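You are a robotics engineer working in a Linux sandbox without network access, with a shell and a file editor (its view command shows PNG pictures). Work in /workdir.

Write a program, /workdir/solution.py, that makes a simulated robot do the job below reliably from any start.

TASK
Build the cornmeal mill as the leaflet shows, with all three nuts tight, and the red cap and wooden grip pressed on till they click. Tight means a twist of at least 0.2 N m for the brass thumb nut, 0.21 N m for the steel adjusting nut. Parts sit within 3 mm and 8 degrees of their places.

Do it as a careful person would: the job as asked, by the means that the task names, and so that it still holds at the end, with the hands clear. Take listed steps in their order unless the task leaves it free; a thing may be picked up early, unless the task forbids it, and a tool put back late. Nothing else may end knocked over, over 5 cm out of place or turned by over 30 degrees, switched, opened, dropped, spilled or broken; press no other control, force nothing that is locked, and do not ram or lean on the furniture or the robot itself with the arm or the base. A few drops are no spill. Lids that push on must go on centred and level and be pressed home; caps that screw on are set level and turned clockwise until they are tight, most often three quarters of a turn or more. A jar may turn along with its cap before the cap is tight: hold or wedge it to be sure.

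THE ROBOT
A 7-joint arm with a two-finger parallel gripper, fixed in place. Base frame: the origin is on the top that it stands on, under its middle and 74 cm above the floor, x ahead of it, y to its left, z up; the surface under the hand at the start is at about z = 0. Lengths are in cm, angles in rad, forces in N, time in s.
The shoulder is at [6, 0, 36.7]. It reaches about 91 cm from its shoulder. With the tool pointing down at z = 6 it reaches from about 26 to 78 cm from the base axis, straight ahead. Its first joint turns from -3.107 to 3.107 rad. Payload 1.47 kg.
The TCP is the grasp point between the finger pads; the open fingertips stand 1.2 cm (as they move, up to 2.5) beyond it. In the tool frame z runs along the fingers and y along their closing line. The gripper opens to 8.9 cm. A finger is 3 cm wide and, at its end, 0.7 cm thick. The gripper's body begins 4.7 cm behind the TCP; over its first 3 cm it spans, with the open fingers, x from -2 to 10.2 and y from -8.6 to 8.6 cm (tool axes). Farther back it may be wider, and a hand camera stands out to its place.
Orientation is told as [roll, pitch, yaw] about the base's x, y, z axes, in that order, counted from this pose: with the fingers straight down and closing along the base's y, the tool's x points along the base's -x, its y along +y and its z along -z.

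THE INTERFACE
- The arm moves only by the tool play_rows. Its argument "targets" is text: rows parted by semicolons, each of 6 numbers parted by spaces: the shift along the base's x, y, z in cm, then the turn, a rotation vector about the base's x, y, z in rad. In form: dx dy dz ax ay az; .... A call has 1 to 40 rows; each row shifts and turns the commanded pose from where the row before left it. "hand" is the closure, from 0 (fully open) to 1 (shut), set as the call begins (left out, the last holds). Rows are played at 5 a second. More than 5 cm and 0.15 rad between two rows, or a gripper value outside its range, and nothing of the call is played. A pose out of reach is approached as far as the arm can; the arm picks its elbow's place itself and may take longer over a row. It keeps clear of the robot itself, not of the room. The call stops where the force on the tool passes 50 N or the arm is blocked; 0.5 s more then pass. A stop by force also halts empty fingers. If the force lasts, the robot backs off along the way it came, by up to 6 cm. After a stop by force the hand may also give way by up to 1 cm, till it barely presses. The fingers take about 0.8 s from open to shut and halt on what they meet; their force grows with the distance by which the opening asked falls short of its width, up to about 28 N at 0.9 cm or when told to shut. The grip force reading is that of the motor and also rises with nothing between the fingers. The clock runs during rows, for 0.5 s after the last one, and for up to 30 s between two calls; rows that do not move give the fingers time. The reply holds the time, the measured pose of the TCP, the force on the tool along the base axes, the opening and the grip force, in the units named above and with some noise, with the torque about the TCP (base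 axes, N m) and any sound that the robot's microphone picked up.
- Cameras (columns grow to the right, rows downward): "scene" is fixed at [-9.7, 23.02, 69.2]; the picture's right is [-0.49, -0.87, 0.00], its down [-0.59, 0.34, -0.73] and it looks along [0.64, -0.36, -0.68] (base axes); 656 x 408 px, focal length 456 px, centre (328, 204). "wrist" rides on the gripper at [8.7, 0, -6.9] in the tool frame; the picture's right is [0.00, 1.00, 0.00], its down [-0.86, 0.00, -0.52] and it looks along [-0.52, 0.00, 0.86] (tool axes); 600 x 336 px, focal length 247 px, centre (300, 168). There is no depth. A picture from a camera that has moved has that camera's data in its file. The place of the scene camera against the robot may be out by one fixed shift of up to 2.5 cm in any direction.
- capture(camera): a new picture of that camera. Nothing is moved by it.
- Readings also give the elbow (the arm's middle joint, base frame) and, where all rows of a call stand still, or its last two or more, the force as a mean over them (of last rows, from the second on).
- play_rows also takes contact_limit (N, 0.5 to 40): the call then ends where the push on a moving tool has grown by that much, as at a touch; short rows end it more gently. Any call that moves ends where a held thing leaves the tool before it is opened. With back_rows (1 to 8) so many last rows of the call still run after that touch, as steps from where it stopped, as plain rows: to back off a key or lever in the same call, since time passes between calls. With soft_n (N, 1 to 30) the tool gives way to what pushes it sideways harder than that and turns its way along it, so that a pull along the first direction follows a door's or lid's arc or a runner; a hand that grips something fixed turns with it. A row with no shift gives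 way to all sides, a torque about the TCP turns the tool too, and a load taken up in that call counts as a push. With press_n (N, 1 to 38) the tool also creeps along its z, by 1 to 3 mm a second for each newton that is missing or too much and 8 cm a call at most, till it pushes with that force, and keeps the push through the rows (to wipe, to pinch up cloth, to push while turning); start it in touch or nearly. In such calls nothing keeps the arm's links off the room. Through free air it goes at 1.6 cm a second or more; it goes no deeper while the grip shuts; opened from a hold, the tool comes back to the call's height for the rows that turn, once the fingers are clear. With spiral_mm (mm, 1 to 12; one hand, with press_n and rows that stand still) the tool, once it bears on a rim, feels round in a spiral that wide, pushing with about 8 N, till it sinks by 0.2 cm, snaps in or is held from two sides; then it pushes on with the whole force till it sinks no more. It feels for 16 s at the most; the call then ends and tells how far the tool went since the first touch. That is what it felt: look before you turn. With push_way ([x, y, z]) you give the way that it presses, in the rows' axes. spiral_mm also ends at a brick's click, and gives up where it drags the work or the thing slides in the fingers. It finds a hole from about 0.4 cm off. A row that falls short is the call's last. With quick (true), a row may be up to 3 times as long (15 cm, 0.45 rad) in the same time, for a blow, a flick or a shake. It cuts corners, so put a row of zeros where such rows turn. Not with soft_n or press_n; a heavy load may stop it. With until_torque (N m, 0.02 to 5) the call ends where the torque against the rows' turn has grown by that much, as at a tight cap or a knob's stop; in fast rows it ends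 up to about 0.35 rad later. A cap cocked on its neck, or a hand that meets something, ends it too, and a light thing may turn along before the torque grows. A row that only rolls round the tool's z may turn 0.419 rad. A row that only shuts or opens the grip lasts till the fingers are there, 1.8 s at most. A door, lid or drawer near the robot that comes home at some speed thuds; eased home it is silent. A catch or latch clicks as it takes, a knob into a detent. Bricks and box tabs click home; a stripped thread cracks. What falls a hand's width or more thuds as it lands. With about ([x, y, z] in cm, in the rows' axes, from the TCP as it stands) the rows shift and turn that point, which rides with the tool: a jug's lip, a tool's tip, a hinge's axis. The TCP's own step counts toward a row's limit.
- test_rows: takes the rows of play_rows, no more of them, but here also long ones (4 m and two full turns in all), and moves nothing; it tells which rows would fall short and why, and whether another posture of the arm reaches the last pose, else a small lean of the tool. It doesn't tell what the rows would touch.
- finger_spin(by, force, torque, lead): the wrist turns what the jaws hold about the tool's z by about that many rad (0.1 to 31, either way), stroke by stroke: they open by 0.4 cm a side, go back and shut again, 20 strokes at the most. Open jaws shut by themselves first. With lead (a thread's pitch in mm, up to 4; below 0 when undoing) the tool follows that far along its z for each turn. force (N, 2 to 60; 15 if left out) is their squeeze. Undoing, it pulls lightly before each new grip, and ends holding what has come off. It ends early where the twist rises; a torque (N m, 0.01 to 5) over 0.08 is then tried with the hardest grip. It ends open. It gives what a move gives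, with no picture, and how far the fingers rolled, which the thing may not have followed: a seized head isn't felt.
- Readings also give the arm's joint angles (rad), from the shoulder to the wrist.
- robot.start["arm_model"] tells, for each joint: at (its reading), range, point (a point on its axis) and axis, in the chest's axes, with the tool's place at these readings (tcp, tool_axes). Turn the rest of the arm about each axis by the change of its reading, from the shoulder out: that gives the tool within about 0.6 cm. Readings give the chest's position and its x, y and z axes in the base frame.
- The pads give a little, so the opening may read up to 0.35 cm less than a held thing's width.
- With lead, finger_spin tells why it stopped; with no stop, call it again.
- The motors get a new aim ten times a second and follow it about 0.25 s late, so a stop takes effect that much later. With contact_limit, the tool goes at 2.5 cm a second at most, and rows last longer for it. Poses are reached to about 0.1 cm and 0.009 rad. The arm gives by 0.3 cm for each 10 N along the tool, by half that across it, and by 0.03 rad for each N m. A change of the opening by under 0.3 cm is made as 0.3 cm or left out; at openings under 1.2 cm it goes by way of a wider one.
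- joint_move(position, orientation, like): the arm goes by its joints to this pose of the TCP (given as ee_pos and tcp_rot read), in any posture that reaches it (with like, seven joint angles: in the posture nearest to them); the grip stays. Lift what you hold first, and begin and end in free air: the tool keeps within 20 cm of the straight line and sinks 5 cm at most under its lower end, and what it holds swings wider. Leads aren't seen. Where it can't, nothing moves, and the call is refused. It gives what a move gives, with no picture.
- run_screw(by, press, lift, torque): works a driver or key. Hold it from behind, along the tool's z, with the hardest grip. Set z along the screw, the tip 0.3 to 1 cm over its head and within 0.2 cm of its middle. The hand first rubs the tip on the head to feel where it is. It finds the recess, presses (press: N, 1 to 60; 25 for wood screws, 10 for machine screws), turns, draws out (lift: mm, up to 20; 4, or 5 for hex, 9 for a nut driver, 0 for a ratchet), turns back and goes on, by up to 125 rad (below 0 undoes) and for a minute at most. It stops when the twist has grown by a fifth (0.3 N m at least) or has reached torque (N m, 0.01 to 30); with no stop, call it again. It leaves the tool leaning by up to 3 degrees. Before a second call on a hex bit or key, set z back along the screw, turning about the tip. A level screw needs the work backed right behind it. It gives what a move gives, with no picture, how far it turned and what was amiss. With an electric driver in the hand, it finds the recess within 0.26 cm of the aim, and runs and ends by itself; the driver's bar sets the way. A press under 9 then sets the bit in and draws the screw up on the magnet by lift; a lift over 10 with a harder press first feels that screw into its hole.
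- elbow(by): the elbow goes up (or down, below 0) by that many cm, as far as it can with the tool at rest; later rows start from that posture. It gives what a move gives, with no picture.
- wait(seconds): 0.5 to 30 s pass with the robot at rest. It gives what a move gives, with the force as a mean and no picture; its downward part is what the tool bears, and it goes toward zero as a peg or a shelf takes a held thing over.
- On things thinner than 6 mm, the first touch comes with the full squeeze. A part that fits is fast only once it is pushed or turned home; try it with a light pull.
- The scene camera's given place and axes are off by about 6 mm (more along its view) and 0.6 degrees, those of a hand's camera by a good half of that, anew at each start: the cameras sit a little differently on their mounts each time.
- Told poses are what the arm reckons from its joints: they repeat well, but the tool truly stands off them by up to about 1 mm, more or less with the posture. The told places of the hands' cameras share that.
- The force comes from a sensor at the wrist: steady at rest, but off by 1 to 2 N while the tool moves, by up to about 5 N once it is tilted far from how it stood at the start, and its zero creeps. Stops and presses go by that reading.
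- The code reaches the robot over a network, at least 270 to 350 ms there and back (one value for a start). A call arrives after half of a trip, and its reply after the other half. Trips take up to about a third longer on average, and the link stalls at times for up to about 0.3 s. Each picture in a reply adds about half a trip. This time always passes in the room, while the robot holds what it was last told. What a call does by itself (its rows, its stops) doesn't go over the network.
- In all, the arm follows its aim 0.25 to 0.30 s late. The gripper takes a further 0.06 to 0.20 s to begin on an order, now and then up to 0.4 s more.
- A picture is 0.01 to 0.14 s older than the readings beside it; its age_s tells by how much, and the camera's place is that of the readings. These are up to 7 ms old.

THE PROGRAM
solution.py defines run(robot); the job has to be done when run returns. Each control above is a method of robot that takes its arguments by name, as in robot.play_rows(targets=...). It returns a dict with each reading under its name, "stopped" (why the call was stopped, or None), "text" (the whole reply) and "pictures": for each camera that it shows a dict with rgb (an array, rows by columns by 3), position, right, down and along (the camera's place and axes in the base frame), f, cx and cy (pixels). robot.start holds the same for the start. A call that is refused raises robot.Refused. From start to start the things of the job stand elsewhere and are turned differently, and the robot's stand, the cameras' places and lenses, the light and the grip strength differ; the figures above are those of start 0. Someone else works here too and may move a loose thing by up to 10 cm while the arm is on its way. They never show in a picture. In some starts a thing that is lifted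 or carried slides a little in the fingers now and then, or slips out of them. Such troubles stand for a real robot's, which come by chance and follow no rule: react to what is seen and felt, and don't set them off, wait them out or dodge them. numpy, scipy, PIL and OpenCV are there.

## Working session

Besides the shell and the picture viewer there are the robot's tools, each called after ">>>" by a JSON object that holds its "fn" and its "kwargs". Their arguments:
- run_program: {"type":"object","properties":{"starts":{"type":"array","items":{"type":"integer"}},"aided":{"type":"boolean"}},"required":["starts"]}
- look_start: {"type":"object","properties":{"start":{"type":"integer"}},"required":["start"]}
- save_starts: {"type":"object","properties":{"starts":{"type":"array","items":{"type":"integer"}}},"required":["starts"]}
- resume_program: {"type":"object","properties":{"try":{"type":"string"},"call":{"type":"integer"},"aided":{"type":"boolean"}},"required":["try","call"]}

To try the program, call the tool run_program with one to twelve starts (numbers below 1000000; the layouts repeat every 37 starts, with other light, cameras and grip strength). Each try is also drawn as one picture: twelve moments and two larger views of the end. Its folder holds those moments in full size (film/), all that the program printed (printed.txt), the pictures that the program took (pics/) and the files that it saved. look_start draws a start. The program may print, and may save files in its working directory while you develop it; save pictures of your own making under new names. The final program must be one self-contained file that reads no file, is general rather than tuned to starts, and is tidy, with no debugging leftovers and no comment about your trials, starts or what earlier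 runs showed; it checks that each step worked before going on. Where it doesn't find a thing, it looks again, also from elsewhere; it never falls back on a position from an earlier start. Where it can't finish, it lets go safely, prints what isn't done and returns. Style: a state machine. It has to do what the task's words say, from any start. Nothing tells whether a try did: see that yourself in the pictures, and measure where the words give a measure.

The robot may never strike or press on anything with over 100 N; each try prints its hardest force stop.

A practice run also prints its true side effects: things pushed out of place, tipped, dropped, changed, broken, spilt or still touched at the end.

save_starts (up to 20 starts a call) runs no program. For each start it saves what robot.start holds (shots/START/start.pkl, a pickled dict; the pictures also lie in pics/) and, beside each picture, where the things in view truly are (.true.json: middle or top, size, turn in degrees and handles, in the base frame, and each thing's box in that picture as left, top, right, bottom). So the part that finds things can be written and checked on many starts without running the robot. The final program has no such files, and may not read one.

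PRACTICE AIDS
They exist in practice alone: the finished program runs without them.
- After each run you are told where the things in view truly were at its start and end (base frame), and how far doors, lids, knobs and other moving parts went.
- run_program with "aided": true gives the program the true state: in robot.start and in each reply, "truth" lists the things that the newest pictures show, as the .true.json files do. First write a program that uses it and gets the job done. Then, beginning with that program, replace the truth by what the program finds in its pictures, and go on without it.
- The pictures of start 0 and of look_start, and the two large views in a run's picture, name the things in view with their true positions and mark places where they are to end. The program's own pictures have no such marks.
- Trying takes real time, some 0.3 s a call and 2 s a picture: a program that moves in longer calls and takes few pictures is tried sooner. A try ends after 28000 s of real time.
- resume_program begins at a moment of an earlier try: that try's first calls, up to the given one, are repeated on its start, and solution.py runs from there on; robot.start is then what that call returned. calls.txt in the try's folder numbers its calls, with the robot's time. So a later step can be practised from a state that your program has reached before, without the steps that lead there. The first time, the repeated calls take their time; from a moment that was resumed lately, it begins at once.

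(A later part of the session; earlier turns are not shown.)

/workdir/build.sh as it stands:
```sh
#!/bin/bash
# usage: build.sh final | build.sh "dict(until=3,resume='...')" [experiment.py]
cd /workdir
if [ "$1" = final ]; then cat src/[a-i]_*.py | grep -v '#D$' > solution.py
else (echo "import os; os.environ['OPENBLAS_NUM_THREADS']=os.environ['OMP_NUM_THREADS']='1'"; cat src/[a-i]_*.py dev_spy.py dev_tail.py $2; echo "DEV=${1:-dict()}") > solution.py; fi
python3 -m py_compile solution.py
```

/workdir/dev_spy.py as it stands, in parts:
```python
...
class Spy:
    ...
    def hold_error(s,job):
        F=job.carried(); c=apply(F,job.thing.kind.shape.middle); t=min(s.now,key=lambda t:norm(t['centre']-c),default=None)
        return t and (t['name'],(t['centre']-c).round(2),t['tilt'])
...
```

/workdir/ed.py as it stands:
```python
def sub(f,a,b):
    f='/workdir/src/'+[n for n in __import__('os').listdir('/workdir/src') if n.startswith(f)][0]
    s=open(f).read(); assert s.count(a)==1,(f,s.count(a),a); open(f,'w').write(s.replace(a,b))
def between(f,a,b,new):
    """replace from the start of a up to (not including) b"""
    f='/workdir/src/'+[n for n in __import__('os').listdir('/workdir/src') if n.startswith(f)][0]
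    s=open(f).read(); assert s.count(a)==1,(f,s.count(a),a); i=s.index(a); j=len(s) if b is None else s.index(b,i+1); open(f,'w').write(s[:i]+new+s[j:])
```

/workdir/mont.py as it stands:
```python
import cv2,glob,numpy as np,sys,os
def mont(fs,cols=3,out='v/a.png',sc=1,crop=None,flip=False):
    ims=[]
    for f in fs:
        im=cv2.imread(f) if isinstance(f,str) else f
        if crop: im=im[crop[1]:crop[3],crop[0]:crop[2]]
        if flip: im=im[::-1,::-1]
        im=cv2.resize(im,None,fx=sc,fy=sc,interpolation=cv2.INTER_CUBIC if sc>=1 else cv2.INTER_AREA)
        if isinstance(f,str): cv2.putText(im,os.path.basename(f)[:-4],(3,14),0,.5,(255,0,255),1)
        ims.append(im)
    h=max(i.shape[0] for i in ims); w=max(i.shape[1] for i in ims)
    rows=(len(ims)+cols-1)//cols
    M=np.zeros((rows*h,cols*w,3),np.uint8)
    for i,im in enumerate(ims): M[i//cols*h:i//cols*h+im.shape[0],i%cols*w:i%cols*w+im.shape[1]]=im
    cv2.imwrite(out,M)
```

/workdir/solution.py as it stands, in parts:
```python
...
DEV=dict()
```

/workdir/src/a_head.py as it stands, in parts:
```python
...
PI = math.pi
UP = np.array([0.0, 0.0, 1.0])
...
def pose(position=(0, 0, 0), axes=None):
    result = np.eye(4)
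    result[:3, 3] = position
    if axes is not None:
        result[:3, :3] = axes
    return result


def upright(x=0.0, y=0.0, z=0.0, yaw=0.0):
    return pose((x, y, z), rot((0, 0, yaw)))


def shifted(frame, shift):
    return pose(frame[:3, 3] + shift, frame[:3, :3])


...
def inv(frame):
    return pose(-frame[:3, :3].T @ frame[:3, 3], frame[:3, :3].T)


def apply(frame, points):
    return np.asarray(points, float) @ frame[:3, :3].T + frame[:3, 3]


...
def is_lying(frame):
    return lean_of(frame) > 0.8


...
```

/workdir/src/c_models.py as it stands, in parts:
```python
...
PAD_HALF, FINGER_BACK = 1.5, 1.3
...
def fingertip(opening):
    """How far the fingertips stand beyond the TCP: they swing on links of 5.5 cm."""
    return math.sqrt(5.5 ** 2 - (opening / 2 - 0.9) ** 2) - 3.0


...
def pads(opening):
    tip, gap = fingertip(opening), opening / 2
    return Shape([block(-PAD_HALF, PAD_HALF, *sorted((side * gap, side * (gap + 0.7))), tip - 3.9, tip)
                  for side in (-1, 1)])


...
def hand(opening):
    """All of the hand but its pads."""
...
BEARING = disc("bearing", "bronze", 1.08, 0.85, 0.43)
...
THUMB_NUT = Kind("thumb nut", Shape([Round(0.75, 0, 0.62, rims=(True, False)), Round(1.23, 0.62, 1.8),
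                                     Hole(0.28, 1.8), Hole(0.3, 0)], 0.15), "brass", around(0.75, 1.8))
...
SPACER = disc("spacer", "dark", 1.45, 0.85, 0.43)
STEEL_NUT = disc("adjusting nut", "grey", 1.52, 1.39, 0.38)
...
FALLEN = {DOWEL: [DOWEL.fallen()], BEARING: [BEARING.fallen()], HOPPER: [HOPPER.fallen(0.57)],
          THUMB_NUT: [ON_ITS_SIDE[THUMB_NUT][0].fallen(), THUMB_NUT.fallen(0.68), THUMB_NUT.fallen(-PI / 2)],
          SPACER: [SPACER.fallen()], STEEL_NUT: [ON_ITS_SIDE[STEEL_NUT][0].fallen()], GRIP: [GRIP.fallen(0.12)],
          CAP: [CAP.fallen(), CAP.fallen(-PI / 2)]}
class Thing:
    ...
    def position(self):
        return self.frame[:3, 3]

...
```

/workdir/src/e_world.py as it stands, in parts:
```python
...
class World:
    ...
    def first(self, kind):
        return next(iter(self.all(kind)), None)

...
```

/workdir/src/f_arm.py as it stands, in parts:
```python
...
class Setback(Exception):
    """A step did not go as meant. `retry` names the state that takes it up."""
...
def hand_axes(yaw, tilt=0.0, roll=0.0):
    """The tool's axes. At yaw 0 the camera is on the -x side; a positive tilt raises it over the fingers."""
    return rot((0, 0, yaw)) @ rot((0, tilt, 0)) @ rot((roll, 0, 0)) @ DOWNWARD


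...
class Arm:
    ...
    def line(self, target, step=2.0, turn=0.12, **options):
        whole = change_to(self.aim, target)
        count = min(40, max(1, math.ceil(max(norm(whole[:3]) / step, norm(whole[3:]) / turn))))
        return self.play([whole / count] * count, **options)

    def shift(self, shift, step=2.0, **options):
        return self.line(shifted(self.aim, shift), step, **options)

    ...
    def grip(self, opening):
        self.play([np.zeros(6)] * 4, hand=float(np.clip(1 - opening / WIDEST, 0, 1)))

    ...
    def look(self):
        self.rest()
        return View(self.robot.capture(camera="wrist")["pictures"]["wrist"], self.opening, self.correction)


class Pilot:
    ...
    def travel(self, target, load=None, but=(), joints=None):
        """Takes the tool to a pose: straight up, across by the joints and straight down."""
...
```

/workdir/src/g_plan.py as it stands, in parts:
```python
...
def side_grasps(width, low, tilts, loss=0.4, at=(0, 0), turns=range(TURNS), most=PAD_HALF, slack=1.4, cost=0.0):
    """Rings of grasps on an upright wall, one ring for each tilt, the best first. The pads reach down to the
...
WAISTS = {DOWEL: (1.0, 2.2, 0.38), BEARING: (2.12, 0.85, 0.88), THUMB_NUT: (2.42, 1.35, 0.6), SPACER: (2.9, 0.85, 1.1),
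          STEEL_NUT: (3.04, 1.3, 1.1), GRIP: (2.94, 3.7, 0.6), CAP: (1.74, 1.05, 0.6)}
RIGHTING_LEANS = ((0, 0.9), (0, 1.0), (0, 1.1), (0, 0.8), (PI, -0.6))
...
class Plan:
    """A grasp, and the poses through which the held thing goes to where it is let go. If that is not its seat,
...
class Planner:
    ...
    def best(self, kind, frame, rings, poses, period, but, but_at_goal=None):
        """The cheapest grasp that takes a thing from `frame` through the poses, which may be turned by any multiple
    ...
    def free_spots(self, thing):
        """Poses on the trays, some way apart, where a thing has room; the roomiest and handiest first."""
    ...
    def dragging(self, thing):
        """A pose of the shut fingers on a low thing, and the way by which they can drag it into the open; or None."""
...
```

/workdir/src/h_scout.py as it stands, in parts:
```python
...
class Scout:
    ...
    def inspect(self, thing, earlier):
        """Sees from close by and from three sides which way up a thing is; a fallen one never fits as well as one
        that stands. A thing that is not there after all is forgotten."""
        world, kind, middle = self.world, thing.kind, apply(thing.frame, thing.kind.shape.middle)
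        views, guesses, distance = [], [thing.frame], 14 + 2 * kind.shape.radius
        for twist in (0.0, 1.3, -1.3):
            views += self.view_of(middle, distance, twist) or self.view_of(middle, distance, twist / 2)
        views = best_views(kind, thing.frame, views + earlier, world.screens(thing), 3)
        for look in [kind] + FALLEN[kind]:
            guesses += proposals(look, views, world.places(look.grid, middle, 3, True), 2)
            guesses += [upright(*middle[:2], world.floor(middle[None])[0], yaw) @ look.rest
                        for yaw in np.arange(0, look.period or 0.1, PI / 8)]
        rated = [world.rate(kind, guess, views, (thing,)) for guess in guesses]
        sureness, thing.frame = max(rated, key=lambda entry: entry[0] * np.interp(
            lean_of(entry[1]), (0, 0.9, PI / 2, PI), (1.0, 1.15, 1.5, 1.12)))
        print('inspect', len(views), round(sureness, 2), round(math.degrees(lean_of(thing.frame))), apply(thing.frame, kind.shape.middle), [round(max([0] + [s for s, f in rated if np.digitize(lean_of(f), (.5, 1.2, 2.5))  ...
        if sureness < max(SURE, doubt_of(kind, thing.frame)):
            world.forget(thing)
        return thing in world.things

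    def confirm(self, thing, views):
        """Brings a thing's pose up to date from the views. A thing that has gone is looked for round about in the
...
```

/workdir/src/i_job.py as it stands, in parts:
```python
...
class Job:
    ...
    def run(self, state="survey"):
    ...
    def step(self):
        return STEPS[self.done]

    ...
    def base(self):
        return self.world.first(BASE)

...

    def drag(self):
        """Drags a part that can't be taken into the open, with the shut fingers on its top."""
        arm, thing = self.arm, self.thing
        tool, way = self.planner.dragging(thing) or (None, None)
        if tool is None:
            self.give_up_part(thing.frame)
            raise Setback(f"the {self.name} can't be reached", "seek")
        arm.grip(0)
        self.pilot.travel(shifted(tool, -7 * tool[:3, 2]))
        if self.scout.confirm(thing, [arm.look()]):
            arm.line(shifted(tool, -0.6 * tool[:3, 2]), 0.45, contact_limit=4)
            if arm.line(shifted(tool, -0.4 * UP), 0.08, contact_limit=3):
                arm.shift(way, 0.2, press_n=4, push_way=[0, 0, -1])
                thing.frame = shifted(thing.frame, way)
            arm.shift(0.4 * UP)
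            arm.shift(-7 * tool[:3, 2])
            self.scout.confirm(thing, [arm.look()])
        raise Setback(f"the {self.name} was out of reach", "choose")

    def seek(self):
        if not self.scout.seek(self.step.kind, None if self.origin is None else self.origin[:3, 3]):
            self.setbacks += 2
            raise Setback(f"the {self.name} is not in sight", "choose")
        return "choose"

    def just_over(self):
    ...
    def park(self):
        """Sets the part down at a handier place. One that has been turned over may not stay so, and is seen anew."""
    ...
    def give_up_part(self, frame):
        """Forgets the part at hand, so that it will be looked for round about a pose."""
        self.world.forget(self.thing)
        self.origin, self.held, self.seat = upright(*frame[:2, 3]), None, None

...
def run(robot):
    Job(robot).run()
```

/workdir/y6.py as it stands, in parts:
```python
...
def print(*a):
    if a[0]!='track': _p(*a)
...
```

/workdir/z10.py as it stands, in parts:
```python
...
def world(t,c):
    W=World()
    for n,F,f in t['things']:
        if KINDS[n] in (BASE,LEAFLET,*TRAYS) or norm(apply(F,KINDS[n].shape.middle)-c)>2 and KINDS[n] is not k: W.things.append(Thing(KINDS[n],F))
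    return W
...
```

```bash
cd /workdir && cat > x4.py <<'E'
def go(job,state,halt):
    DEV['halt']=halt+('finish',)
    try: job.run(state)
    except Done: return job.arm.robot.state!='finish'
def experiment(job):
    go(job,'survey',('choose',)); rng=np.random.default_rng(int(abs(job.base.position[1]*10))+DEV.get('seed',0)); spy=job.arm.robot
    for done in DEV['drops']:
        job.done=done; job.setbacks=job.states=0; job.misses=[]; job.planner.shunned=[]; job.origin=job.seat=job.held=None; kind=job.step.kind
        print('######## TEST',kind.name); thing=job.world.first(kind); plan=None
        if thing is None: print('######## UNKNOWN'); continue
        rings=side_grasps(WAISTS[kind][0],0.13,(0.9,1.0,0.8,-0.6),0.22); spots=job.planner.free_spots(thing)
        for i in rng.permutation(len(spots))[:25]:
            for heading in rng.permutation(8)*PI/4:
                frame=upright(*spots[i][:3,3],heading)@FALLEN[kind][0].rest
                plan=plan or job.planner.best(kind,thing.frame,rings,[frame],0.0,(thing,))[1]
        if not plan: print('######## NO PLAN'); continue
        job.thing,job.plan,job.origin=thing,Plan(plan.grasp,plan.poses,'choose'),thing.frame
        if not go(job,'approach',('choose',)): print('######## NOT LAID'); continue
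        job.give_up_part(plan.poses[-1]); job.arm.shift(3*UP); job.arm.grip(0)
        print('######## DROPPED',kind.name,0,plan.poses[-1][:3,3])
        ok=go(job,'recover',('aim','slide'))
        print('######## RETAKEN' if ok else '######## FAILED',kind.name,job.setbacks,spy.hold_error(job) if ok else '')
        if ok: job.plan=Plan(job.plan.grasp,[job.origin],'choose'); job.park()
        job.arm.shift(6*UP)
E
./build.sh "dict(drops=(12,11,4),save=('seek',))" x4.py; cat dr.py
```

```text
import sys,re
for r in sys.argv[1:]:
    L=open(f'runs/{r}/log.txt').read().split('######## TEST ')[1:]
    print(r)
    for s in L:
        name=s.split('\n')[0]
        if 'DROPPED' not in s: print('  ',name,'NOT TAKEN'); continue
        a,b=s.split('######## DROPPED',1); h=re.search(r'(\d+\.\d) \[',b).group(1)
        key={'thumb nut':'nut','red cap':'cap','upper burr':'burr','lower burr':'burr','adjusting nut':'nut','wooden grip':'grip','scoop box':'box'}.get(name,name)
        tail=''.join(a.split('\n')[-7:])+b[:1500]
        m=re.findall(key+r'\[([^\]]*)\] y(-?\d+) t(\S+) z([-\d.]+)',tail); m=[x for x in m if float(x[3])<3]
        sb=[l for l in b.split('\n') if re.match(r'\w+: ',l)]
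        res=re.search(r'######## (RETAKEN|FAILED)(.*)',b)
        print('  ',name,'h',h,'land',m[0] if m else None,res and res.group(1),res and res.group(2)[-42:].replace('array',''),'|',';'.join(re.sub(r'the (\w+ )?'+key,'',x)[:34] for x in sb[:3]))
    if 'Traceback' in L[-1]: print(L[-1][L[-1].index('Traceback'):][:600])
```

>>> {"fn": "run_program", "kwargs": {"starts": [1,5], "aided": true}}

```text
start 1: the program ran to its end; ended at 882 s after 440 calls; force stops 0; side effects: none; picture: runs/061_start1/film.png
truly, at the start (base frame, cm): cornmeal mill base middle [43.0, 29.7, 10.3], turned 2.0 degrees; meal scoop box middle [25.8, 26.6, 1.8], turned 0.0 degrees; steel dowel middle [11.0, 45.5, 2.2], turned 0.0 degrees; steel dowel middle [16.0, 45.5, 2.2], turned 0.0 degrees; lower grinding burr middle [11.5, 37.5, 1.3], turned 0.0 degrees; bronze bearing middle [19.0, 37.5, 0.9], turned 0.0 degrees; upper grinding burr middle [26.2, 43.0, 4.7], turned 0.0 degrees; green burr housing middle [69.5, 44.0, 3.3], turned 0.0 degrees; cream hopper middle [77.2, 33.5, 2.5], turned 0.0 degrees; green crank middle [74.0, 22.8, 2.2], turned 0.0 degrees; black spacer middle [20.7, 6.1, 0.5], turned -34.0 degrees; brass thumb nut middle [11.0, 30.0, 1.3], turned 0.0 degrees; brass thumb nut middle [18.0, 30.0, 1.3], turned 0.0 degrees; steel adjusting nut middle [18.0, 23.0, 1.1], turned 0.0 degrees; red spindle cap middle [63.0, 26.5, 1.3], turned 0.0 degrees; wooden crank grip middle [64.0, 34.0, 2.8], turned 0.0 degrees
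truly, at the end (base frame, cm): cornmeal mill base middle [43.0, 29.7, 10.3], turned 2.0 degrees; meal scoop box middle [25.8, 26.6, 1.8], turned 0.0 degrees; steel dowel middle [11.0, 45.5, 2.2], turned 0.0 degrees; steel dowel middle [16.0, 45.5, 2.2], turned 0.0 degrees; lower grinding burr middle [11.5, 37.5, 1.3], turned 0.0 degrees; bronze bearing middle [17.7, 25.5, 0.9], turned -98.0 degrees; upper grinding burr middle [26.2, 43.0, 4.7], turned 0.0 degrees; green burr housing middle [67.8, 42.7, 3.3], turned 4.0 degrees; cream hopper middle [76.2, 32.8, 2.5], turned 4.0 degrees; green crank middle [73.8, 21.9, 2.2], turned 4.0 degrees; black spacer middle [25.4, 35.9, 0.9], turned -176.0 degrees; brass thumb nut middle [11.0, 30.0, 1.3], turned 0.0 degrees; brass thumb nut middle [17.9, 30.1, 1.3], turned 3.0 degrees; steel adjusting nut middle [63.4, 22.1, 1.1], turned -22.0 degrees; red spindle cap middle [62.5, 24.8, 1.3], turned 4.0 degrees; wooden crank grip middle [63.0, 32.3, 2.8], turned 4.0 degrees

start 5: the program ran to its end; ended at 731 s after 372 calls; force stops 0; side effects: none; picture: runs/061_start5/film.png
truly, at the start (base frame, cm): cornmeal mill base middle [48.4, 34.5, 10.3], turned 0.0 degrees; meal scoop box middle [30.8, 26.6, 1.8], turned 0.0 degrees; steel dowel middle [21.0, 45.5, 2.2], turned 0.0 degrees; lower grinding burr middle [16.5, 37.5, 1.3], turned 0.0 degrees; bronze bearing middle [24.0, 37.5, 0.9], turned 0.0 degrees; upper grinding burr middle [31.2, 43.0, 4.7], turned 0.0 degrees; green burr housing middle [76.4, 42.7, 3.3], turned -6.0 degrees; cream hopper middle [83.1, 31.5, 2.5], turned -6.0 degrees; green crank middle [79.1, 21.5, 2.2], turned -180.0 degrees; black spacer middle [21.0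, 23.6, 0.9], turned -12.0 degrees; brass thumb nut middle [16.0, 30.0, 1.3], turned 0.0 degrees; brass thumb nut middle [23.0, 30.0, 1.3], turned 0.0 degrees; steel adjusting nut middle [25.9, 13.5, 0.7], turned 33.0 degrees; red spindle cap middle [68.3, 25.9, 1.3], turned -6.0 degrees; wooden crank grip middle [70.0, 33.3, 2.8], turned -6.0 degrees
truly, at the end (base frame, cm): cornmeal mill base middle [48.4, 34.5, 10.3], turned 0.0 degrees; meal scoop box middle [30.8, 26.6, 1.8], turned 0.0 degrees; steel dowel middle [21.0, 45.5, 2.2], turned 0.0 degrees; lower grinding burr middle [16.5, 37.5, 1.3], turned 0.0 degrees; bronze bearing middle [71.7, 21.1, 1.5], turned 45.0 degrees; upper grinding burr middle [31.2, 43.0, 4.7], turned 0.0 degrees; green burr housing middle [76.4, 42.7, 3.3], turned -6.0 degrees; cream hopper middle [83.1, 31.5, 2.5], turned -6.0 degrees; green crank middle [79.1, 21.5, 2.2], turned -180.0 degrees; black spacer middle [76.2, 28.0, 0.9], turned 79.0 degrees; brass thumb nut middle [16.0, 30.0, 1.3], turned 0.0 degrees; brass thumb nut middle [23.0, 30.0, 1.3], turned 0.0 degrees; steel adjusting nut middle [26.3, 13.6, 0.7], turned 29.0 degrees; red spindle cap middle [68.3, 25.9, 1.3], turned -6.0 degrees; wooden crank grip middle [70.0, 33.3, 2.8], turned -6.0 degrees; pale yellow enamel tray middle [76.9, 32.6, 0.6], turned -6.0 degrees
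```

```bash
cd /workdir && python3 dr.py 061_start1 061_start5; grep -h -E "########|inspect|^[a-z_]+: " runs/061_start1/log.txt runs/061_start5/log.txt | cut -c1-150
```

```text
061_start1
   adjusting nut h 17.9 land ('63.2, 21.9, 2.0', '0', '90', '0.1') RETAKEN ing nut', ([-0.01,  0.03, -0.01]), 0) | drag:  was out of reach;drag:  was out of reach
   spacer h 20.5 land ('62.7, 29.9, 1.9', '-179', '90', '0.0') RETAKEN  spacer', ([ 0.05, -0.01,  0.02]), 0) | drag:  was out of reach;drag:  was out of reach
   bearing h 23.0 land ('16.7, 24.2, 1.5', '-4', '90', '-0.1') RETAKEN aring', ([ 0.02, -0.04,  0.  ]), 180) | drag:  was out of reach
061_start5
   adjusting nut h 21.7 land None RETAKEN usting nut', ([0.08, 0.03, 0.07]), 0) | drag:  can't be reached
   spacer h 20.3 land ('78.1, 26.4, 1.9', '88', '90', '-0.2') RETAKEN k spacer', ([0.03, 0.01, 0.04]), 180) | drag:  was out of reach
   bearing h 20.4 land ('71.7, 21.1, 1.5', '45', '90', '-0.1') FAILED  bearing 9  | drag:  was out of reach;drag:  was out of reach;drag:  was out of reach
######## TEST adjusting nut
######## DROPPED adjusting nut 0 [62.961 22.595  1.92 ]
inspect 3 0.55 90 [63.152 20.221  1.92 ] [0.27, 0, 0.55, 0]
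drag: the adjusting nut was out of reach
inspect 3 0.55 90 [64.11  20.278  1.92 ] [0.26, 0, 0.55, 0]
drag: the adjusting nut was out of reach
inspect 3 0.93 0 [63.326 22.091  1.095] [0.93, 0, 0.16, 0]
######## RETAKEN adjusting nut 2 ('steel adjusting nut', array([-0.01,  0.03, -0.01]), 0)
######## TEST spacer
######## DROPPED spacer 0 [62.966 30.325  1.85 ]
inspect 3 0.74 90 [62.759 29.885  1.85 ] [0.28, 0, 0.74, 0]
inspect 3 0.54 82 [25.259 32.742  1.878] [0.77, 0, 0.54, 0]
drag: the spacer was out of reach
drag: the spacer was out of reach
inspect 3 0.78 0 [25.346 35.974  0.825] [0.78, 0, 0.48, 0]
######## RETAKEN spacer 2 ('black spacer', array([ 0.05, -0.01,  0.02]), 0)
######## TEST bearing
######## DROPPED bearing 0 [17.408 23.591  1.48 ]
inspect 3 0.48 90 [16.766 24.198  1.48 ] [0.33, 0, 0.48, 0]
drag: the bearing was out of reach
inspect 3 0.87 0 [17.669 25.605  0.825] [0.87, 0, 0.25, 0]
######## RETAKEN bearing 1 ('bronze bearing', array([ 0.02, -0.04,  0.  ]), 180)
######## TEST adjusting nut
park: the arm was stopped on its way (stopped in row 3: the held thing left the tool; the commanded pose is now the measured one)
######## DROPPED adjusting nut 0 [72.234 20.579  1.92 ]
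inspect 3 0.48 90 [35.621 23.119  1.92 ] [0.32, 0, 0.48, 0]
drag: the adjusting nut can't be reached
inspect 3 0.89 0 [26.355 13.589  0.695] [0.89, 0, 0.29, 0]
######## RETAKEN adjusting nut 2 ('steel adjusting nut', array([0.08, 0.03, 0.07]), 0)
######## TEST spacer
######## DROPPED spacer 0 [78.724 26.457  1.85 ]
inspect 3 0.79 90 [78.09  26.379  1.85 ] [0.25, 0, 0.79, 0]
drag: the spacer was out of reach
inspect 3 0.91 0 [76.177 28.118  0.825] [0.91, 0, 0.13, 0]
######## RETAKEN spacer 1 ('black spacer', array([0.03, 0.01, 0.04]), 180)
######## TEST bearing
######## DROPPED bearing 0 [72.044 20.77   1.48 ]
inspect 3 0.56 90 [70.758 18.102  1.48 ] [0, 0, 0.56, 0]
drag: the bearing was out of reach
drag: the bearing was out of reach
drag: the bearing was out of reach
drag: the bearing was out of reach
drag: the bearing was out of reach
drag: the bearing was out of reach
drag: the bearing was out of reach
drag: the bearing was out of reach
drag: the bearing was out of reach
######## FAILED bearing 9 
```

```bash
cd /workdir && awk '/DROPPED bearing/{f=1} f' runs/061_start5/log.txt | cut -c1-190 | sed -n 1,75p; cat > z17.py <<'E'
exec(open('vt.py').read())
for k in (BEARING,SPACER,STEEL_NUT,THUMB_NUT):
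    frame=upright(55,0,.4,PI)@FALLEN[k][0].rest
    width,height,depth=WAISTS[k]; out=[]
    for yaw,tilt in RIGHTING_LEANS:
        axes=hand_axes(PI+yaw,tilt); touch=(-math.copysign(PAD_HALF,tilt),0,fingertip(width))
        tool=inv(frame)@pose(apply(frame,height*UP)-depth*UP-axes@touch,axes)
        out.append((round(0.15-apply(tool,pads(width).skin)[:,2].min(),2),round(apply(frame@tool,pads(width).skin)[:,2].min()-.4,2),round(apply(frame@tool,hand(width+1.4).skin)[:,2].min()-.4,2)))
    print(k.name,out)
E
python3 z17.py; grep -h "^inspect" runs/05[4-9]*/log.txt | awk '{print $3,$4,$(NF-3),$(NF-2),$(NF-1),$NF}' | sort -k2 -n | tr '\n' ';'
```

```text
######## DROPPED bearing 0 [72.044 20.77   1.48 ]
== recover bearing
  #260 t528.3 play_rows {targets: (8, [0.0, 0.0, 7.75, 0.0, 0.0, 0.0]), contact_limit: 8} -> [68.18, 24.48, 14.02] [0.0, -0.667, -0.787] F [0.6, -1.0, -1.2] M [0.05, -0.02, 0.03] o 0.0 20.6 
== choose bearing
saved 260 cpu 73
== seek bearing
saved 260 cpu 73
  #261 t530.1 play_rows {targets: (4, [0.0, 0.0, 0.0, 0.0, 0.0, 0.0]), hand: 1.0} -> [68.2, 24.48, 14.03] [0.0, -0.667, -0.789] F [0.7, -0.9, -1.2] M [0.03, 0.0, 0.01] o 0.0 20.1    
  #262 t532.7 joint_move {like: [0.31, 0.56, -0.0, 2.11, -0.0, -0.02, 0.0]} -> [64.19, 18.36, 13.92] [0.002, 0.499, -2.833] F [0.5, -0.1, -0.8] M [0.07, 0.01, 0.03] o 0.0 20.4 [0.312, 0.557,
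  #263 t534.0 wait {seconds: 0.5} -> [64.22, 18.24, 13.88] [0.002, 0.501, -2.835] F [0.4, -0.8, -0.8] M [0.12, -0.02, 0.05] o 0.0 20.3    
  #264 capture
  #265 t537.7 joint_move {like: [-0.08, 0.83, 0.19, 1.37, 0.45, 0.94, -1.73]} -> [71.55, 12.65, 16.9] [-0.004, 0.502, -1.636] F [0.7, -0.1, -0.5] M [0.07, 0.09, 0.04] o 0.0 20.1 [-0.099, 0.8
  #266 t539.1 wait {seconds: 0.5} -> [71.55, 12.67, 16.91] [-0.004, 0.502, -1.637] F [0.6, -0.4, -0.8] M [0.12, 0.07, 0.03] o 0.0 20.1    
  #267 capture
  #268 t543.5 joint_move {like: [0.27, 0.76, -0.0, 1.96, -0.0, -0.07, 0.0]} -> [67.32, 17.09, 8.42] [-0.003, 0.497, -2.875] F [0.0, -0.6, -0.5] M [0.09, -0.04, 0.03] o 0.0 19.9 [0.271, 0.756
  #269 t544.9 wait {seconds: 0.5} -> [67.33, 17.11, 8.42] [-0.003, 0.497, -2.873] F [0.4, -1.2, -0.6] M [0.17, 0.01, 0.08] o 0.0 20.3    
  #270 capture
  #271 t546.8 play_rows {targets: (1, [-0.063, 0.058, 2.967, 0.002, 0.005, -0.0])} -> [67.24, 17.18, 11.34] [-0.003, 0.497, -2.873] F [0.9, -0.7, -1.0] M [0.12, 0.04, 0.05] o 0.0 20.1    
  #272 t549.9 joint_move {like: [-0.07, 0.93, 0.22, 1.36, 0.43, 0.87, -1.79]} -> [70.71, 14.56, 11.33] [-0.002, 0.496, -1.571] F [0.2, -0.9, -0.6] M [0.15, 0.03, 0.01] o 0.0 19.7 [-0.075, 0.
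  #273 t551.2 play_rows {targets: (1, [0.0, 0.001, -2.97, 0.0, 0.0, 0.0])} -> [70.72, 14.52, 8.41] [0.004, 0.501, -1.569] F [0.9, -0.7, -0.7] M [0.14, 0.11, 0.05] o 0.0 21.2    
  #274 t552.6 wait {seconds: 0.5} -> [70.7, 14.58, 8.36] [0.004, 0.501, -1.569] F [0.8, -0.8, -0.4] M [0.14, 0.1, 0.04] o 0.0 20.2    
  #275 capture
  #276 t554.5 play_rows {targets: (2, [-0.023, -0.023, 3.001, 0.0, -0.002, -0.002])} -> [70.64, 14.52, 11.36] [0.002, 0.499, -1.569] F [0.9, -1.1, -1.1] M [0.22, 0.13, 0.06] o 0.0 20.2    
  #277 t557.6 joint_move {like: [0.27, 0.93, 0.01, 1.37, -0.01, 0.87, 0.0]} -> [67.93, 17.32, 8.14] [0.0, -0.025, -2.869] F [0.7, -1.0, -1.3] M [0.16, 0.12, -0.01] o 0.0 20.8 [0.267, 0.929, 
  #278 t560.7 joint_move {like: [0.61, 0.93, -0.22, 1.36, -0.43, 0.87, 1.79]} -> [68.88, 21.11, 11.35] [0.0, 0.499, 2.113] F [1.2, -1.1, -0.7] M [0.11, 0.13, -0.04] o 0.0 20.1 [0.618, 0.93, 
  #279 t562.2 play_rows {targets: (2, [0.001, -0.001, -3.0, 0.0, 0.0, -0.0])} -> [68.9, 21.09, 8.41] [0.0, 0.499, 2.115] F [0.9, -1.1, -0.7] M [0.1, 0.09, -0.02] o 0.0 19.9    
  #280 t563.6 wait {seconds: 0.5} -> [68.9, 21.1, 8.42] [0.0, 0.499, 2.115] F [0.8, -0.9, -0.7] M [0.09, 0.08, -0.02] o 0.0 20.5    
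  #281 capture
inspect 3 0.56 90 [70.758 18.102  1.48 ] [0, 0, 0.56, 0]
== choose bearing
saved 281 cpu 76
== drag bearing
  #282 t568.5 play_rows {targets: (4, [0.0, 0.0, 0.0, 0.0, 0.0, 0.0]), hand: 1.0} -> [68.9, 21.1, 8.42] [0.0, 0.499, 2.115] F [0.7, -1.0, -0.5] M [0.1, 0.07, -0.01] o 0.0 20.1    
  #283 t569.9 joint_move {like: [0.42, 0.98, -0.09, 1.17, -0.2, 1.02, 1.78]} -> [70.55, 19.0, 12.07] [0.0, 0.248, 1.833] F [0.9, -1.2, -0.1] M [0.14, 0.12, -0.02] o 0.0 20.3 [0.414, 0.983, -
  #284 t571.3 wait {seconds: 0.5} -> [70.51, 18.94, 12.05] [0.002, 0.248, 1.833] F [0.8, -1.2, -1.1] M [0.13, 0.11, -0.02] o 0.0 20.0    
  #285 capture
confirm bearing 0.21 [-0.17  -0.095 -0.   ] 3.104
  #286 t575.8 play_rows {targets: (15, [0.411, -1.529, -6.201, 0.0, 0.0, 0.0]), contact_limit: 4} -> [70.93, 17.4, 5.91] [0.002, 0.248, 1.833] F [0.9, -1.0, -1.0] M [0.1, 0.13, -0.02] o 0.0 
  #287 t579.3 play_rows {targets: (13, [0.038, -0.143, -0.981, 0.0, 0.0, 0.0]), contact_limit: 3} -> [70.97, 17.31, 4.84] [0.002, 0.248, 1.833] F [0.5, -1.2, -0.7] M [0.14, 0.07, 0.0] o 0.0 
  #288 t580.4 play_rows {targets: (1, [0.0, 0.0, 0.4, 0.0, 0.0, 0.0])} -> [70.93, 17.34, 5.24] [0.002, 0.248, 1.833] F [0.9, -1.0, -0.6] M [0.12, 0.12, -0.02] o 0.0 20.6    
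  #289 t582.2 play_rows {targets: (4, [-0.449, 1.673, 6.782, 0.0, 0.0, 0.0])} -> [70.53, 19.03, 12.05] [0.002, 0.248, 1.833] F [0.2, -1.4, -1.0] M [0.17, 0.02, 0.01] o 0.0 20.1    
  #290 t583.6 wait {seconds: 0.5} -> [70.53, 18.99, 12.09] [0.002, 0.248, 1.833] F [0.8, -0.8, -0.8] M [0.09, 0.1, -0.02] o 0.0 20.8    
  #291 capture
confirm bearing 0.22 [-0.077 -0.005 -0.   ] -0.038
drag: the bearing was out of reach
== choose bearing
saved 291 cpu 77
== drag bearing
  #292 t586.8 play_rows {targets: (4, [0.0, 0.0, 0.0, 0.0, 0.0, 0.0]), hand: 1.0} -> [70.53, 18.99, 12.1] [0.002, 0.248, 1.833] F [0.7, -0.8, -0.6] M [0.1, 0.09, -0.02] o 0.0 20.2    
  #293 t588.0 joint_move {like: [0.42, 0.97, -0.09, 1.2, -0.2, 1.01, 1.78]} -> [70.26, 18.87, 12.06] [0.002, 0.248, 1.833] F [0.8, -1.0, -0.8] M [0.12, 0.1, -0.02] o 0.0 20.2 [0.421, 0.97, -
  #294 t589.3 wait {seconds: 0.5} -> [70.27, 18.88, 12.06] [0.002, 0.248, 1.833] F [0.9, -0.9, -0.7] M [0.11, 0.12, -0.03] o 0.0 20.4    
  #295 capture
confirm bearing 0.2 [ 0.209 -0.047 -0.   ] -0.009
  #296 t594.0 play_rows {targets: (15, [0.411, -1.529, -6.201, 0.0, 0.0, 0.0]), contact_limit: 4} -> [70.7, 17.34, 5.96] [0.002, 0.248, 1.833] F [0.5, -0.8, -0.5] M [0.1, 0.06, -0.01] o 0.0 
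  #297 t597.5 play_rows {targets: (13, [0.038, -0.143, -0.981, 0.0, 0.0, 0.0]), contact_limit: 3} -> [70.72, 17.19, 4.85] [0.002, 0.248, 1.833] F [0.9, -0.9, -0.4] M [0.12, 0.12, -0.02] o 0.
  #298 t598.6 play_rows {targets: (1, [0.0, 0.0, 0.4, 0.0, 0.0, 0.0])} -> [70.7, 17.2, 5.3] [0.002, 0.248, 1.833] F [0.9, -1.1, -0.8] M [0.15, 0.12, -0.03] o 0.0 19.6    
  #299 t600.4 play_rows {targets: (4, [-0.449, 1.673, 6.782, 0.0, 0.0, 0.0])} -> [70.17, 18.9, 12.01] [0.002, 0.248, 1.833] F [0.6, -1.2, -0.8] M [0.15, 0.08, -0.01] o 0.0 21.0    
  #300 t601.8 wait {seconds: 0.5} -> [70.27, 18.87, 12.08] [0.002, 0.248, 1.833] F [0.8, -0.7, -0.4] M [0.08, 0.11, -0.02] o 0.0 20.5    
  #301 capture
confirm bearing 0.2 [-0.016  0.008 -0.   ] 0.002
drag: the bearing was out of reach
== choose bearing
saved 301 cpu 78
== drag bearing
  #302 t604.9 play_rows {targets: (4, [0.0, 0.0, 0.0, 0.0, 0.0, 0.0]), hand: 1.0} -> [70.26, 18.87, 12.08] [0.002, 0.248, 1.833] F [0.7, -0.6, -0.6] M [0.07, 0.09, -0.02] o 0.0 19.9    
  #303 t606.0 joint_move {like: [0.42, 0.97, -0.09, 1.18, -0.2, 1.02, 1.78]} -> [70.42, 18.86, 12.01] [0.002, 0.248, 1.833] F [0.8, -0.8, -0.7] M [0.1, 0.1, -0.02] o 0.0 20.5 [0.428, 0.977, 
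  #304 t607.3 wait {seconds: 0.5} -> [70.42, 18.87, 12.03] [0.002, 0.248, 1.833] F [0.7, -0.9, -0.9] M [0.1, 0.09, -0.02] o 0.0 20.3    
  #305 capture
confirm bearing 0.2 [ 0.106 -0.003 -0.   ] 0.006
  #306 t611.9 play_rows {targets: (15, [0.411, -1.529, -6.201, 0.0, 0.0, 0.0]), contact_limit: 4} -> [70.91, 17.3, 5.9] [0.002, 0.248, 1.834] F [0.7, -0.8, -0.9] M [0.09, 0.09, -0.02] o 0.0 
  #307 t615.4 play_rows {targets: (13, [0.038, -0.143, -0.981, 0.0, 0.0, 0.0]), contact_limit: 3} -> [70.91, 17.19, 4.9] [0.002, 0.248, 1.833] F [0.7, -1.2, -1.1] M [0.13, 0.08, -0.02] o 0.0
  #308 t616.5 play_rows {targets: (1, [0.0, 0.0, 0.4, 0.0, 0.0, 0.0])} -> [70.9, 17.17, 5.28] [0.002, 0.248, 1.833] F [0.5, -0.7, -1.2] M [0.06, 0.05, -0.02] o 0.0 19.7    
  #309 t618.4 play_rows {targets: (4, [-0.449, 1.673, 6.782, 0.0, 0.0, 0.0])} -> [70.4, 18.83, 12.02] [0.002, 0.248, 1.833] F [1.1, -1.0, -0.5] M [0.13, 0.14, -0.03] o 0.0 20.6    
  #310 t619.8 wait {seconds: 0.5} -> [70.44, 18.9, 12.08] [0.002, 0.248, 1.833] F [0.7, -0.9, -1.1] M [0.1, 0.09, -0.02] o 0.0 20.5    
  #311 capture
bearing [(np.float64(1.16), np.float64(0.2), np.float64(1.26)), (np.float64(0.92), np.float64(0.2), np.float64(1.21)), (np.float64(0.66), np.float64(0.2), np.float64(1.15)), (np.float64(1.39), np.float64(0.2), np.float64(1.3)), (np.float64(1.78), np.float64(0.2), np.float64(1.35))]
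spacer [(np.float64(1.16), np.float64(0.35), np.float64(1.44)), (np.float64(0.92), np.float64(0.35), np.float64(1.39)), (np.float64(0.66), np.float64(0.35), np.float64(1.32)), (np.float64(1.39), np.float64(0.35), np.float64(1.49)), (np.float64(1.78), np.float64(0.35), np.float64(1.54))]
adjusting nut [(np.float64(0.71), np.float64(0.42), np.float64(1.52)), (np.float64(0.47), np.float64(0.42), np.float64(1.46)), (np.float64(0.21), np.float64(0.42), np.float64(1.4)), (np.float64(0.94), np.float64(0.42), np.float64(1.56)), (np.float64(1.33), np.float64(0.42), np.float64(1.62))]
thumb nut [(np.float64(0.66), np.float64(0.63), np.float64(1.7)), (np.float64(0.42), np.float64(0.63), np.float64(1.65)), (np.float64(0.16), np.float64(0.63), np.float64(1.59)), (np.float64(0.89), np.float64(0.63), np.float64(1.75)), (np.float64(1.28), np.float64(0.63), np.float64(1.79))]
0.0 0 ] [0, 0, 0];0.0 0 ] [0, 0, 0];0.0 0 ] [0, 0, 0];0.0 0 ] [0, 0, 0];0.0 0 ] [0, 0, 0];0.0 0 ] [0, 0, 0];0.0 0 ] [0, 0, 0];0.0 0 ] [0, 0, 0];0.2 0 ] [0.2, 0.22, 0];0.23 0 ] [0.23, 0.26, 0];0.23 0 ] [0.23, 0.26, 0];0.23 0 ] [0.23, 0.26, 0];0.24 0 ] [0.24, 0.23, 0];0.24 0 ] [0.24, 0.25, 0];0.24 0 ] [0.24, 0.27, 0];0.27 0 ] [0.27, 0.27, 0];0.28 0 [0.28, 0.13, 0, 0];0.41 0 ] [0.41, 0.28, 0.35];0.52 0 ] [0.52, 0.52, 0.37];0.54 0 ] [0.54, 0.52, 0.41];0.58 0 [0.58, 0.49, 0.25, 0.33];0.68 0 ] [0.68, 0.3, 0.52];0.68 0 ] [0.68, 0.47, 0.59];0.73 0 ] [0.73, 0.4, 0.5];0.75 0 ] [0.75, 0.4, 0.75];0.8 0 ] [0.8, 0.47, 0.82];0.8 0 ] [0.8, 0.52, 0.81];0.81 0 [0.81, 0.38, 0, 0];0.82 0 [0.82, 0.39, 0, 0];0.82 0 [0.82, 0.52, 0.2, 0.6];0.82 0 ] [0.82, 0.46, 0.85];0.84 0 [0.84, 0.55, 0.37, 0.51];0.84 0 ] [0.84, 0.42, 0];0.85 0 ] [0.85, 0.4, 0.58];0.86 0 [0.86, 0.51, 0.16, 0.56];0.86 0 [0.86, 0.52, 0.27, 0.55];0.86 0 [0.86, 0.55, 0.28, 0.56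];0.86 0 [0.86, 0.59, 0.38, 0.58];0.86 0 [0.86, 0.59, 0.38, 0.5];0.86 0 ] [0.86, 0.2, 0.56];0.87 0 [0.87, 0.56, 0.31, 0.58];0.87 0 [0.87, 0.57, 0.32, 0.58];0.87 0 ] [0.87, 0.31, 0.58];0.88 0 ] [0.88, 0.35, 0.59];0.88 0 ] [0.88, 0.46, 0.71];0.88 0 ] [0.88, 0.48, 0.72];0.88 0 ] [0.88, 0.5, 0.72];0.88 0 ] [0.88, 0.52, 0.71];0.89 0 [0.89, 0.54, 0.27, 0.63];0.89 0 [0.89, 0.55, 0.23, 0.62];0.89 0 [0.89, 0.72, 0.16, 0.57];0.89 0 ] [0.89, 0.24, 0.57];0.89 0 ] [0.89, 0.46, 0.72];0.89 0 ] [0.89, 0.52, 0.72];0.89 0 ] [0.89, 0.53, 0.72];0.9 0 [0.9, 0.53, 0.17, 0.57];0.9 0 ] [0.9, 0.12, 0.63];0.9 0 ] [0.9, 0.5, 0.64];0.91 0 [0.91, 0.51, 0.22, 0.64];0.91 0 ] [0.91, 0.27, 0.65];0.93 0 ] [0.93, 0.48, 0.68];0.82 51 [0.63, 0.82, 0.36, 0.52];0.34 56 [0.21, 0.34, 0, 0];0.09 57 2.891] [0, 0.09, 0];0.16 57 2.891] [0.02, 0.16, 0];0.16 57 [0, 0.16, 0, 0];0.16 57 [0, 0.16, 0, 0];0.18 57 2.891] [0.13, 0.18, 0];0.19 57 3.291] [0.02, 0.19, 0];0.19 57 [0.12, 0.19, 0, 0];0.22 57 3.291] [0.04, 0.22, 0];0.22 57 [0.12, 0.22, 0, 0];0.23 57 [0, 0.23, 0, 0];0.23 57 [0.2, 0.23, 0, 0];0.24 57 3.291] [0.15, 0.24, 0];0.24 57 3.291] [0.21, 0.24, 0];0.24 57 9.071] [0.17, 0.24, 0];0.24 57 9.071] [0.18, 0.24, 0];0.24 57 [0.21, 0.24, 0, 0];0.25 57 3.291] [0.11, 0.25, 0];0.25 57 [0.17, 0.25, 0, 0];0.26 57 3.291] [0.14, 0.26, 0];0.26 57 3.291] [0.18, 0.26, 0];0.26 57 3.291] [0.22, 0.26, 0];0.26 57 [0.18, 0.26, 0, 0];0.26 57 [0.24, 0.26, 0, 0];0.27 57 3.291] [0.13, 0.27, 0];0.27 57 3.291] [0.23, 0.27, 0];0.27 57 3.291] [0.23, 0.27, 0];0.27 57 3.291] [0.23, 0.27, 0];0.27 57 3.291] [0.24, 0.27, 0];0.27 57 3.291] [0.24, 0.27, 0];0.28 57 3.291] [0.23, 0.28, 0];0.28 57 3.291] [0.23, 0.28, 0];0.28 57 3.291] [0.25, 0.28, 0];0.28 57 [0.27, 0.28, 0, 0];0.29 57 3.291] [0.2, 0.29, 0];0.29 57 [0.18, 0.29, 0, 0];0.29 57 [0.18, 0.29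, 0, 0];0.29 57 [0.23, 0.29, 0, 0];0.3 57 3.291] [0.21, 0.3, 0];0.3 57 3.291] [0.22, 0.3, 0];0.31 57 3.291] [0, 0.31, 0];0.31 57 3.291] [0.2, 0.31, 0];0.32 57 [0.17, 0.32, 0, 0];0.32 57 [0.17, 0.32, 0, 0];0.32 57 [0.18, 0.32, 0, 0];0.33 57 [0.17, 0.33, 0, 0];0.34 57 3.291] [0.2, 0.34, 0];0.34 57 3.291] [0.21, 0.34, 0];0.36 57 3.291] [0, 0.36, 0];0.37 57 3.291] [0.25, 0.37, 0];0.38 57 3.291] [0.24, 0.38, 0];0.38 57 3.291] [0.25, 0.38, 0];0.38 57 3.291] [0.25, 0.38, 0];0.38 57 [0.19, 0.38, 0, 0];0.39 57 3.291] [0.15, 0.39, 0];0.39 57 3.291] [0.17, 0.39, 0];0.39 57 3.291] [0.25, 0.39, 0];0.41 57 3.291] [0.24, 0.41, 0];0.43 57 3.291] [0.29, 0.43, 0];0.54 57 3.291] [0.2, 0.54, 0];0.59 57 3.291] [0.28, 0.59, 0];0.61 57 3.291] [0.23, 0.61, 0];0.62 57 [0.23, 0.62, 0, 0];0.63 57 [0.17, 0.63, 0, 0];0.63 57 [0.18, 0.63, 0, 0];0.65 57 3.291] [0.25, 0.65, 0];0.65 57 3.291] [0.25, 0.65, 0];0.65 57 3.291] [0.27, 0.65, 0];0.65 57 3.291] [0.27, 0.65, 0];0.67 57 3.291] [0.26, 0.67, 0];0.68 57 3.291] [0.27, 0.68, 0];0.69 57 3.291] [0.25, 0.69, 0];0.69 57 3.291] [0.28, 0.69, 0];0.71 57 [0.29, 0.71, 0, 0];0.5 61 [0.13, 0.5, 0, 0];0.43 63 [0, 0.43, 0, 0];0.06 90 ] [0.01, 0.06, 0];0.13 90 ] [0, 0.13, 0];0.14 90 ] [0, 0.14, 0];0.25 90 ] [0, 0.25, 0];0.28 90 ] [0, 0.28, 0];0.57 90 [0.38, 0.43, 0.57, 0.35];0.57 90 [0.39, 0.42, 0.57, 0.34];0.57 90 [0.4, 0.39, 0.57, 0.31];0.57 90 [0.4, 0.43, 0.57, 0.34];0.57 90 [0.4, 0.43, 0.57, 0.35];0.57 90 [0.41, 0.43, 0.57, 0.34];0.57 90 [0.42, 0.38, 0.57, 0.35];0.58 90 [0.39, 0.43, 0.58, 0.34];0.58 90 [0.41, 0.41, 0.58, 0.33];0.59 90 [0.41, 0.41, 0.59, 0.34];0.59 90 [0.42, 0.42, 0.59, 0.35];0.74 180 [0.62, 0.4, 0.25, 0.74];0.78 180 [0.59, 0.39, 0.26, 0.78];0.81 180 ] [0.73, 0.34, 0.81];0.84 180 ] [0.79, 0.43, 0.84];0.85 180 ] [0.81, 0.47, 0.85];0.85 180 ] [0.82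, 0.52, 0.85];0.86 180 ] [0.83, 0.48, 0.86];
```

```bash
cd /workdir && cat > e1.py <<'E'
exec(open('ed.py').read())
sub('h','(1.0, 1.15, 1.5, 1.12)','(1.0, 1.15, 1.3, 1.12)')
between('i','    def drag(self):','    def seek(self):','''    def drag(self):
        """Drags a part that can't be taken into the open, with the shut fingers on its top. One that had fallen may
        roll or tip over, and is seen anew."""
        arm, thing = self.arm, self.thing
        tool, way = self.planner.dragging(thing) or (None, None)
        if tool is None:
            self.give_up_part(thing.frame)
            raise Setback(f"the {self.name} can't be reached", "seek")
        arm.grip(0)
        self.pilot.travel(shifted(tool, -7 * tool[:3, 2]))
        if self.scout.confirm(thing, [arm.look()]):
            arm.line(shifted(tool, -0.6 * tool[:3, 2]), 0.45, contact_limit=4)
            touched = arm.line(shifted(tool, -0.4 * UP), 0.08, contact_limit=3)
            if touched:
                arm.shift(way, 0.2, press_n=4, push_way=[0, 0, -1])
                thing.frame = shifted(thing.frame, way)
            arm.shift(0.4 * UP)
            arm.shift(-7 * tool[:3, 2])
            if touched and not is_lying(thing.frame):
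                self.scout.confirm(thing, [arm.look()])
            else:
                self.give_up_part(thing.frame)
        raise Setback(f"the {self.name} was out of reach", "choose")

''')
E
python3 e1.py; grep -n "def between" -A8 ed.py; grep -n "def seek" src/i_job.py; ./build.sh "dict(drops=(4,12,11),save=('seek',),seed=1)" x4.py
```

```text
4:def between(f,a,b,new):
5-    """replace from the start of a up to (not including) b"""
6-    f='/workdir/src/'+[n for n in __import__('os').listdir('/workdir/src') if n.startswith(f)][0]
7-    s=open(f).read(); assert s.count(a)==1,(f,s.count(a),a); i=s.index(a); j=len(s) if b is None else s.index(b,i+1); open(f,'w').write(s[:i]+new+s[j:])
188:    def seek(self):
```

>>> {"fn": "run_program", "kwargs": {"starts": [5,7], "aided": true}}

```text
start 5: the program ran to its end; ended at 1640 s after 774 calls; force stops 0; side effects: none; picture: runs/062_start5/film.png
truly, at the start (base frame, cm): cornmeal mill base middle [48.4, 34.5, 10.3], turned 0.0 degrees; meal scoop box middle [30.8, 26.6, 1.8], turned 0.0 degrees; steel dowel middle [21.0, 45.5, 2.2], turned 0.0 degrees; lower grinding burr middle [16.5, 37.5, 1.3], turned 0.0 degrees; bronze bearing middle [24.0, 37.5, 0.9], turned 0.0 degrees; upper grinding burr middle [31.2, 43.0, 4.7], turned 0.0 degrees; green burr housing middle [76.4, 42.7, 3.3], turned -6.0 degrees; cream hopper middle [83.1, 31.5, 2.5], turned -6.0 degrees; green crank middle [79.1, 21.5, 2.2], turned -180.0 degrees; black spacer middle [21.0, 23.6, 0.9], turned -12.0 degrees; brass thumb nut middle [16.0, 30.0, 1.3], turned 0.0 degrees; brass thumb nut middle [23.0, 30.0, 1.3], turned 0.0 degrees; steel adjusting nut middle [25.9, 13.5, 0.7], turned 33.0 degrees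; red spindle cap middle [68.3, 25.9, 1.3], turned -6.0 degrees; wooden crank grip middle [70.0, 33.3, 2.8], turned -6.0 degrees
truly, at the end (base frame, cm): cornmeal mill base middle [48.4, 34.5, 10.3], turned 0.0 degrees; meal scoop box middle [30.8, 26.6, 1.8], turned 0.0 degrees; steel dowel middle [21.0, 45.5, 2.2], turned 0.0 degrees; lower grinding burr middle [16.5, 37.5, 1.3], turned 0.0 degrees; bronze bearing middle [25.0, 40.7, 0.9], turned 49.0 degrees; upper grinding burr middle [31.2, 43.0, 4.7], turned 0.0 degrees; green burr housing middle [76.4, 42.7, 3.3], turned -6.0 degrees; cream hopper middle [83.1, 31.5, 2.5], turned -6.0 degrees; green crank middle [79.1, 21.5, 2.2], turned -180.0 degrees; black spacer middle [74.6, 34.4, 0.9], turned -122.0 degrees; brass thumb nut middle [16.0, 30.0, 1.3], turned 0.0 degrees; brass thumb nut middle [23.0, 30.0, 1.3], turned 0.0 degrees; steel adjusting nut middle [78.3, 25.8, 2.0], turned 86.0 degrees; red spindle cap middle [68.3, 25.9, 1.3], turned -6.0 degrees; wooden crank grip middle [70.0, 33.3, 2.8], turned -6.0 degrees; pale yellow enamel tray middle [76.9, 32.6, 0.6], turned -6.0 degrees

start 7: the program ran to its end; ended at 649 s after 335 calls; force stops 0; side effects: none; picture: runs/062_start7/film.png
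truly, at the start (base frame, cm): cornmeal mill base middle [58.0, -10.9, 10.3], turned -39.0 degrees; meal scoop box middle [37.1, -6.5, 1.8], turned -45.0 degrees; steel dowel middle [40.0, 17.3, 2.2], turned -45.0 degrees; steel dowel middle [43.5, 13.8, 2.2], turned -45.0 degrees; lower grinding burr middle [34.6, 11.3, 1.3], turned -45.0 degrees; bronze bearing middle [40.0, 6.0, 0.9], turned -45.0 degrees; upper grinding burr middle [48.9, 4.8, 4.7], turned -45.0 degrees; green burr housing middle [80.3, -25.1, 3.3], turned -45.0 degrees; cream hopper middle [78.3, -38.0, 2.5], turned -45.0 degrees; green crank middle [53.0, -52.3, 1.8], turned -1.0 degrees; black spacer middle [23.2, -13.2, 0.5], turned -117.0 degrees; brass thumb nut middle [29.0, 6.4, 1.3], turned -45.0 degrees; brass thumb nut middle [33.9, 1.4, 1.3], turned -45.0 degrees; steel adjusting nut middle [26.9, -2.9, 1.1], turned 106.0 degrees; red spindle cap middle [63.3, -32.9, 1.3], turned -45.0 degrees; wooden crank grip middle [69.3, -28.3, 2.8], turned -45.0 degrees
truly, at the end (base frame, cm): cornmeal mill base middle [58.0, -10.9, 10.3], turned -39.0 degrees; meal scoop box middle [37.2, -6.8, 1.8], turned -44.0 degrees; steel dowel middle [39.8, 17.1, 2.2], turned -45.0 degrees; steel dowel middle [43.4, 13.6, 2.2], turned -45.0 degrees; lower grinding burr middle [34.6, 11.1, 1.3], turned -45.0 degrees; bronze bearing middle [72.6, -44.4, 0.9], turned -165.0 degrees; upper grinding burr middle [48.9, 4.7, 4.7], turned -45.0 degrees; green burr housing middle [80.2, -25.1, 3.3], turned -45.0 degrees; cream hopper middle [78.2, -38.0, 2.5], turned -45.0 degrees; green crank middle [53.0, -52.3, 1.8], turned -1.0 degrees; black spacer middle [43.3, 0.9, 0.9], turned 135.0 degrees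; brass thumb nut middle [28.9, 6.1, 1.3], turned -45.0 degrees; brass thumb nut middle [33.9, 1.2, 1.3], turned -45.0 degrees; steel adjusting nut middle [40.4, 6.3, 1.1], turned 76.0 degrees; red spindle cap middle [63.2, -32.9, 1.3], turned -45.0 degrees; wooden crank grip middle [69.3, -28.3, 2.8], turned -45.0 degrees
```

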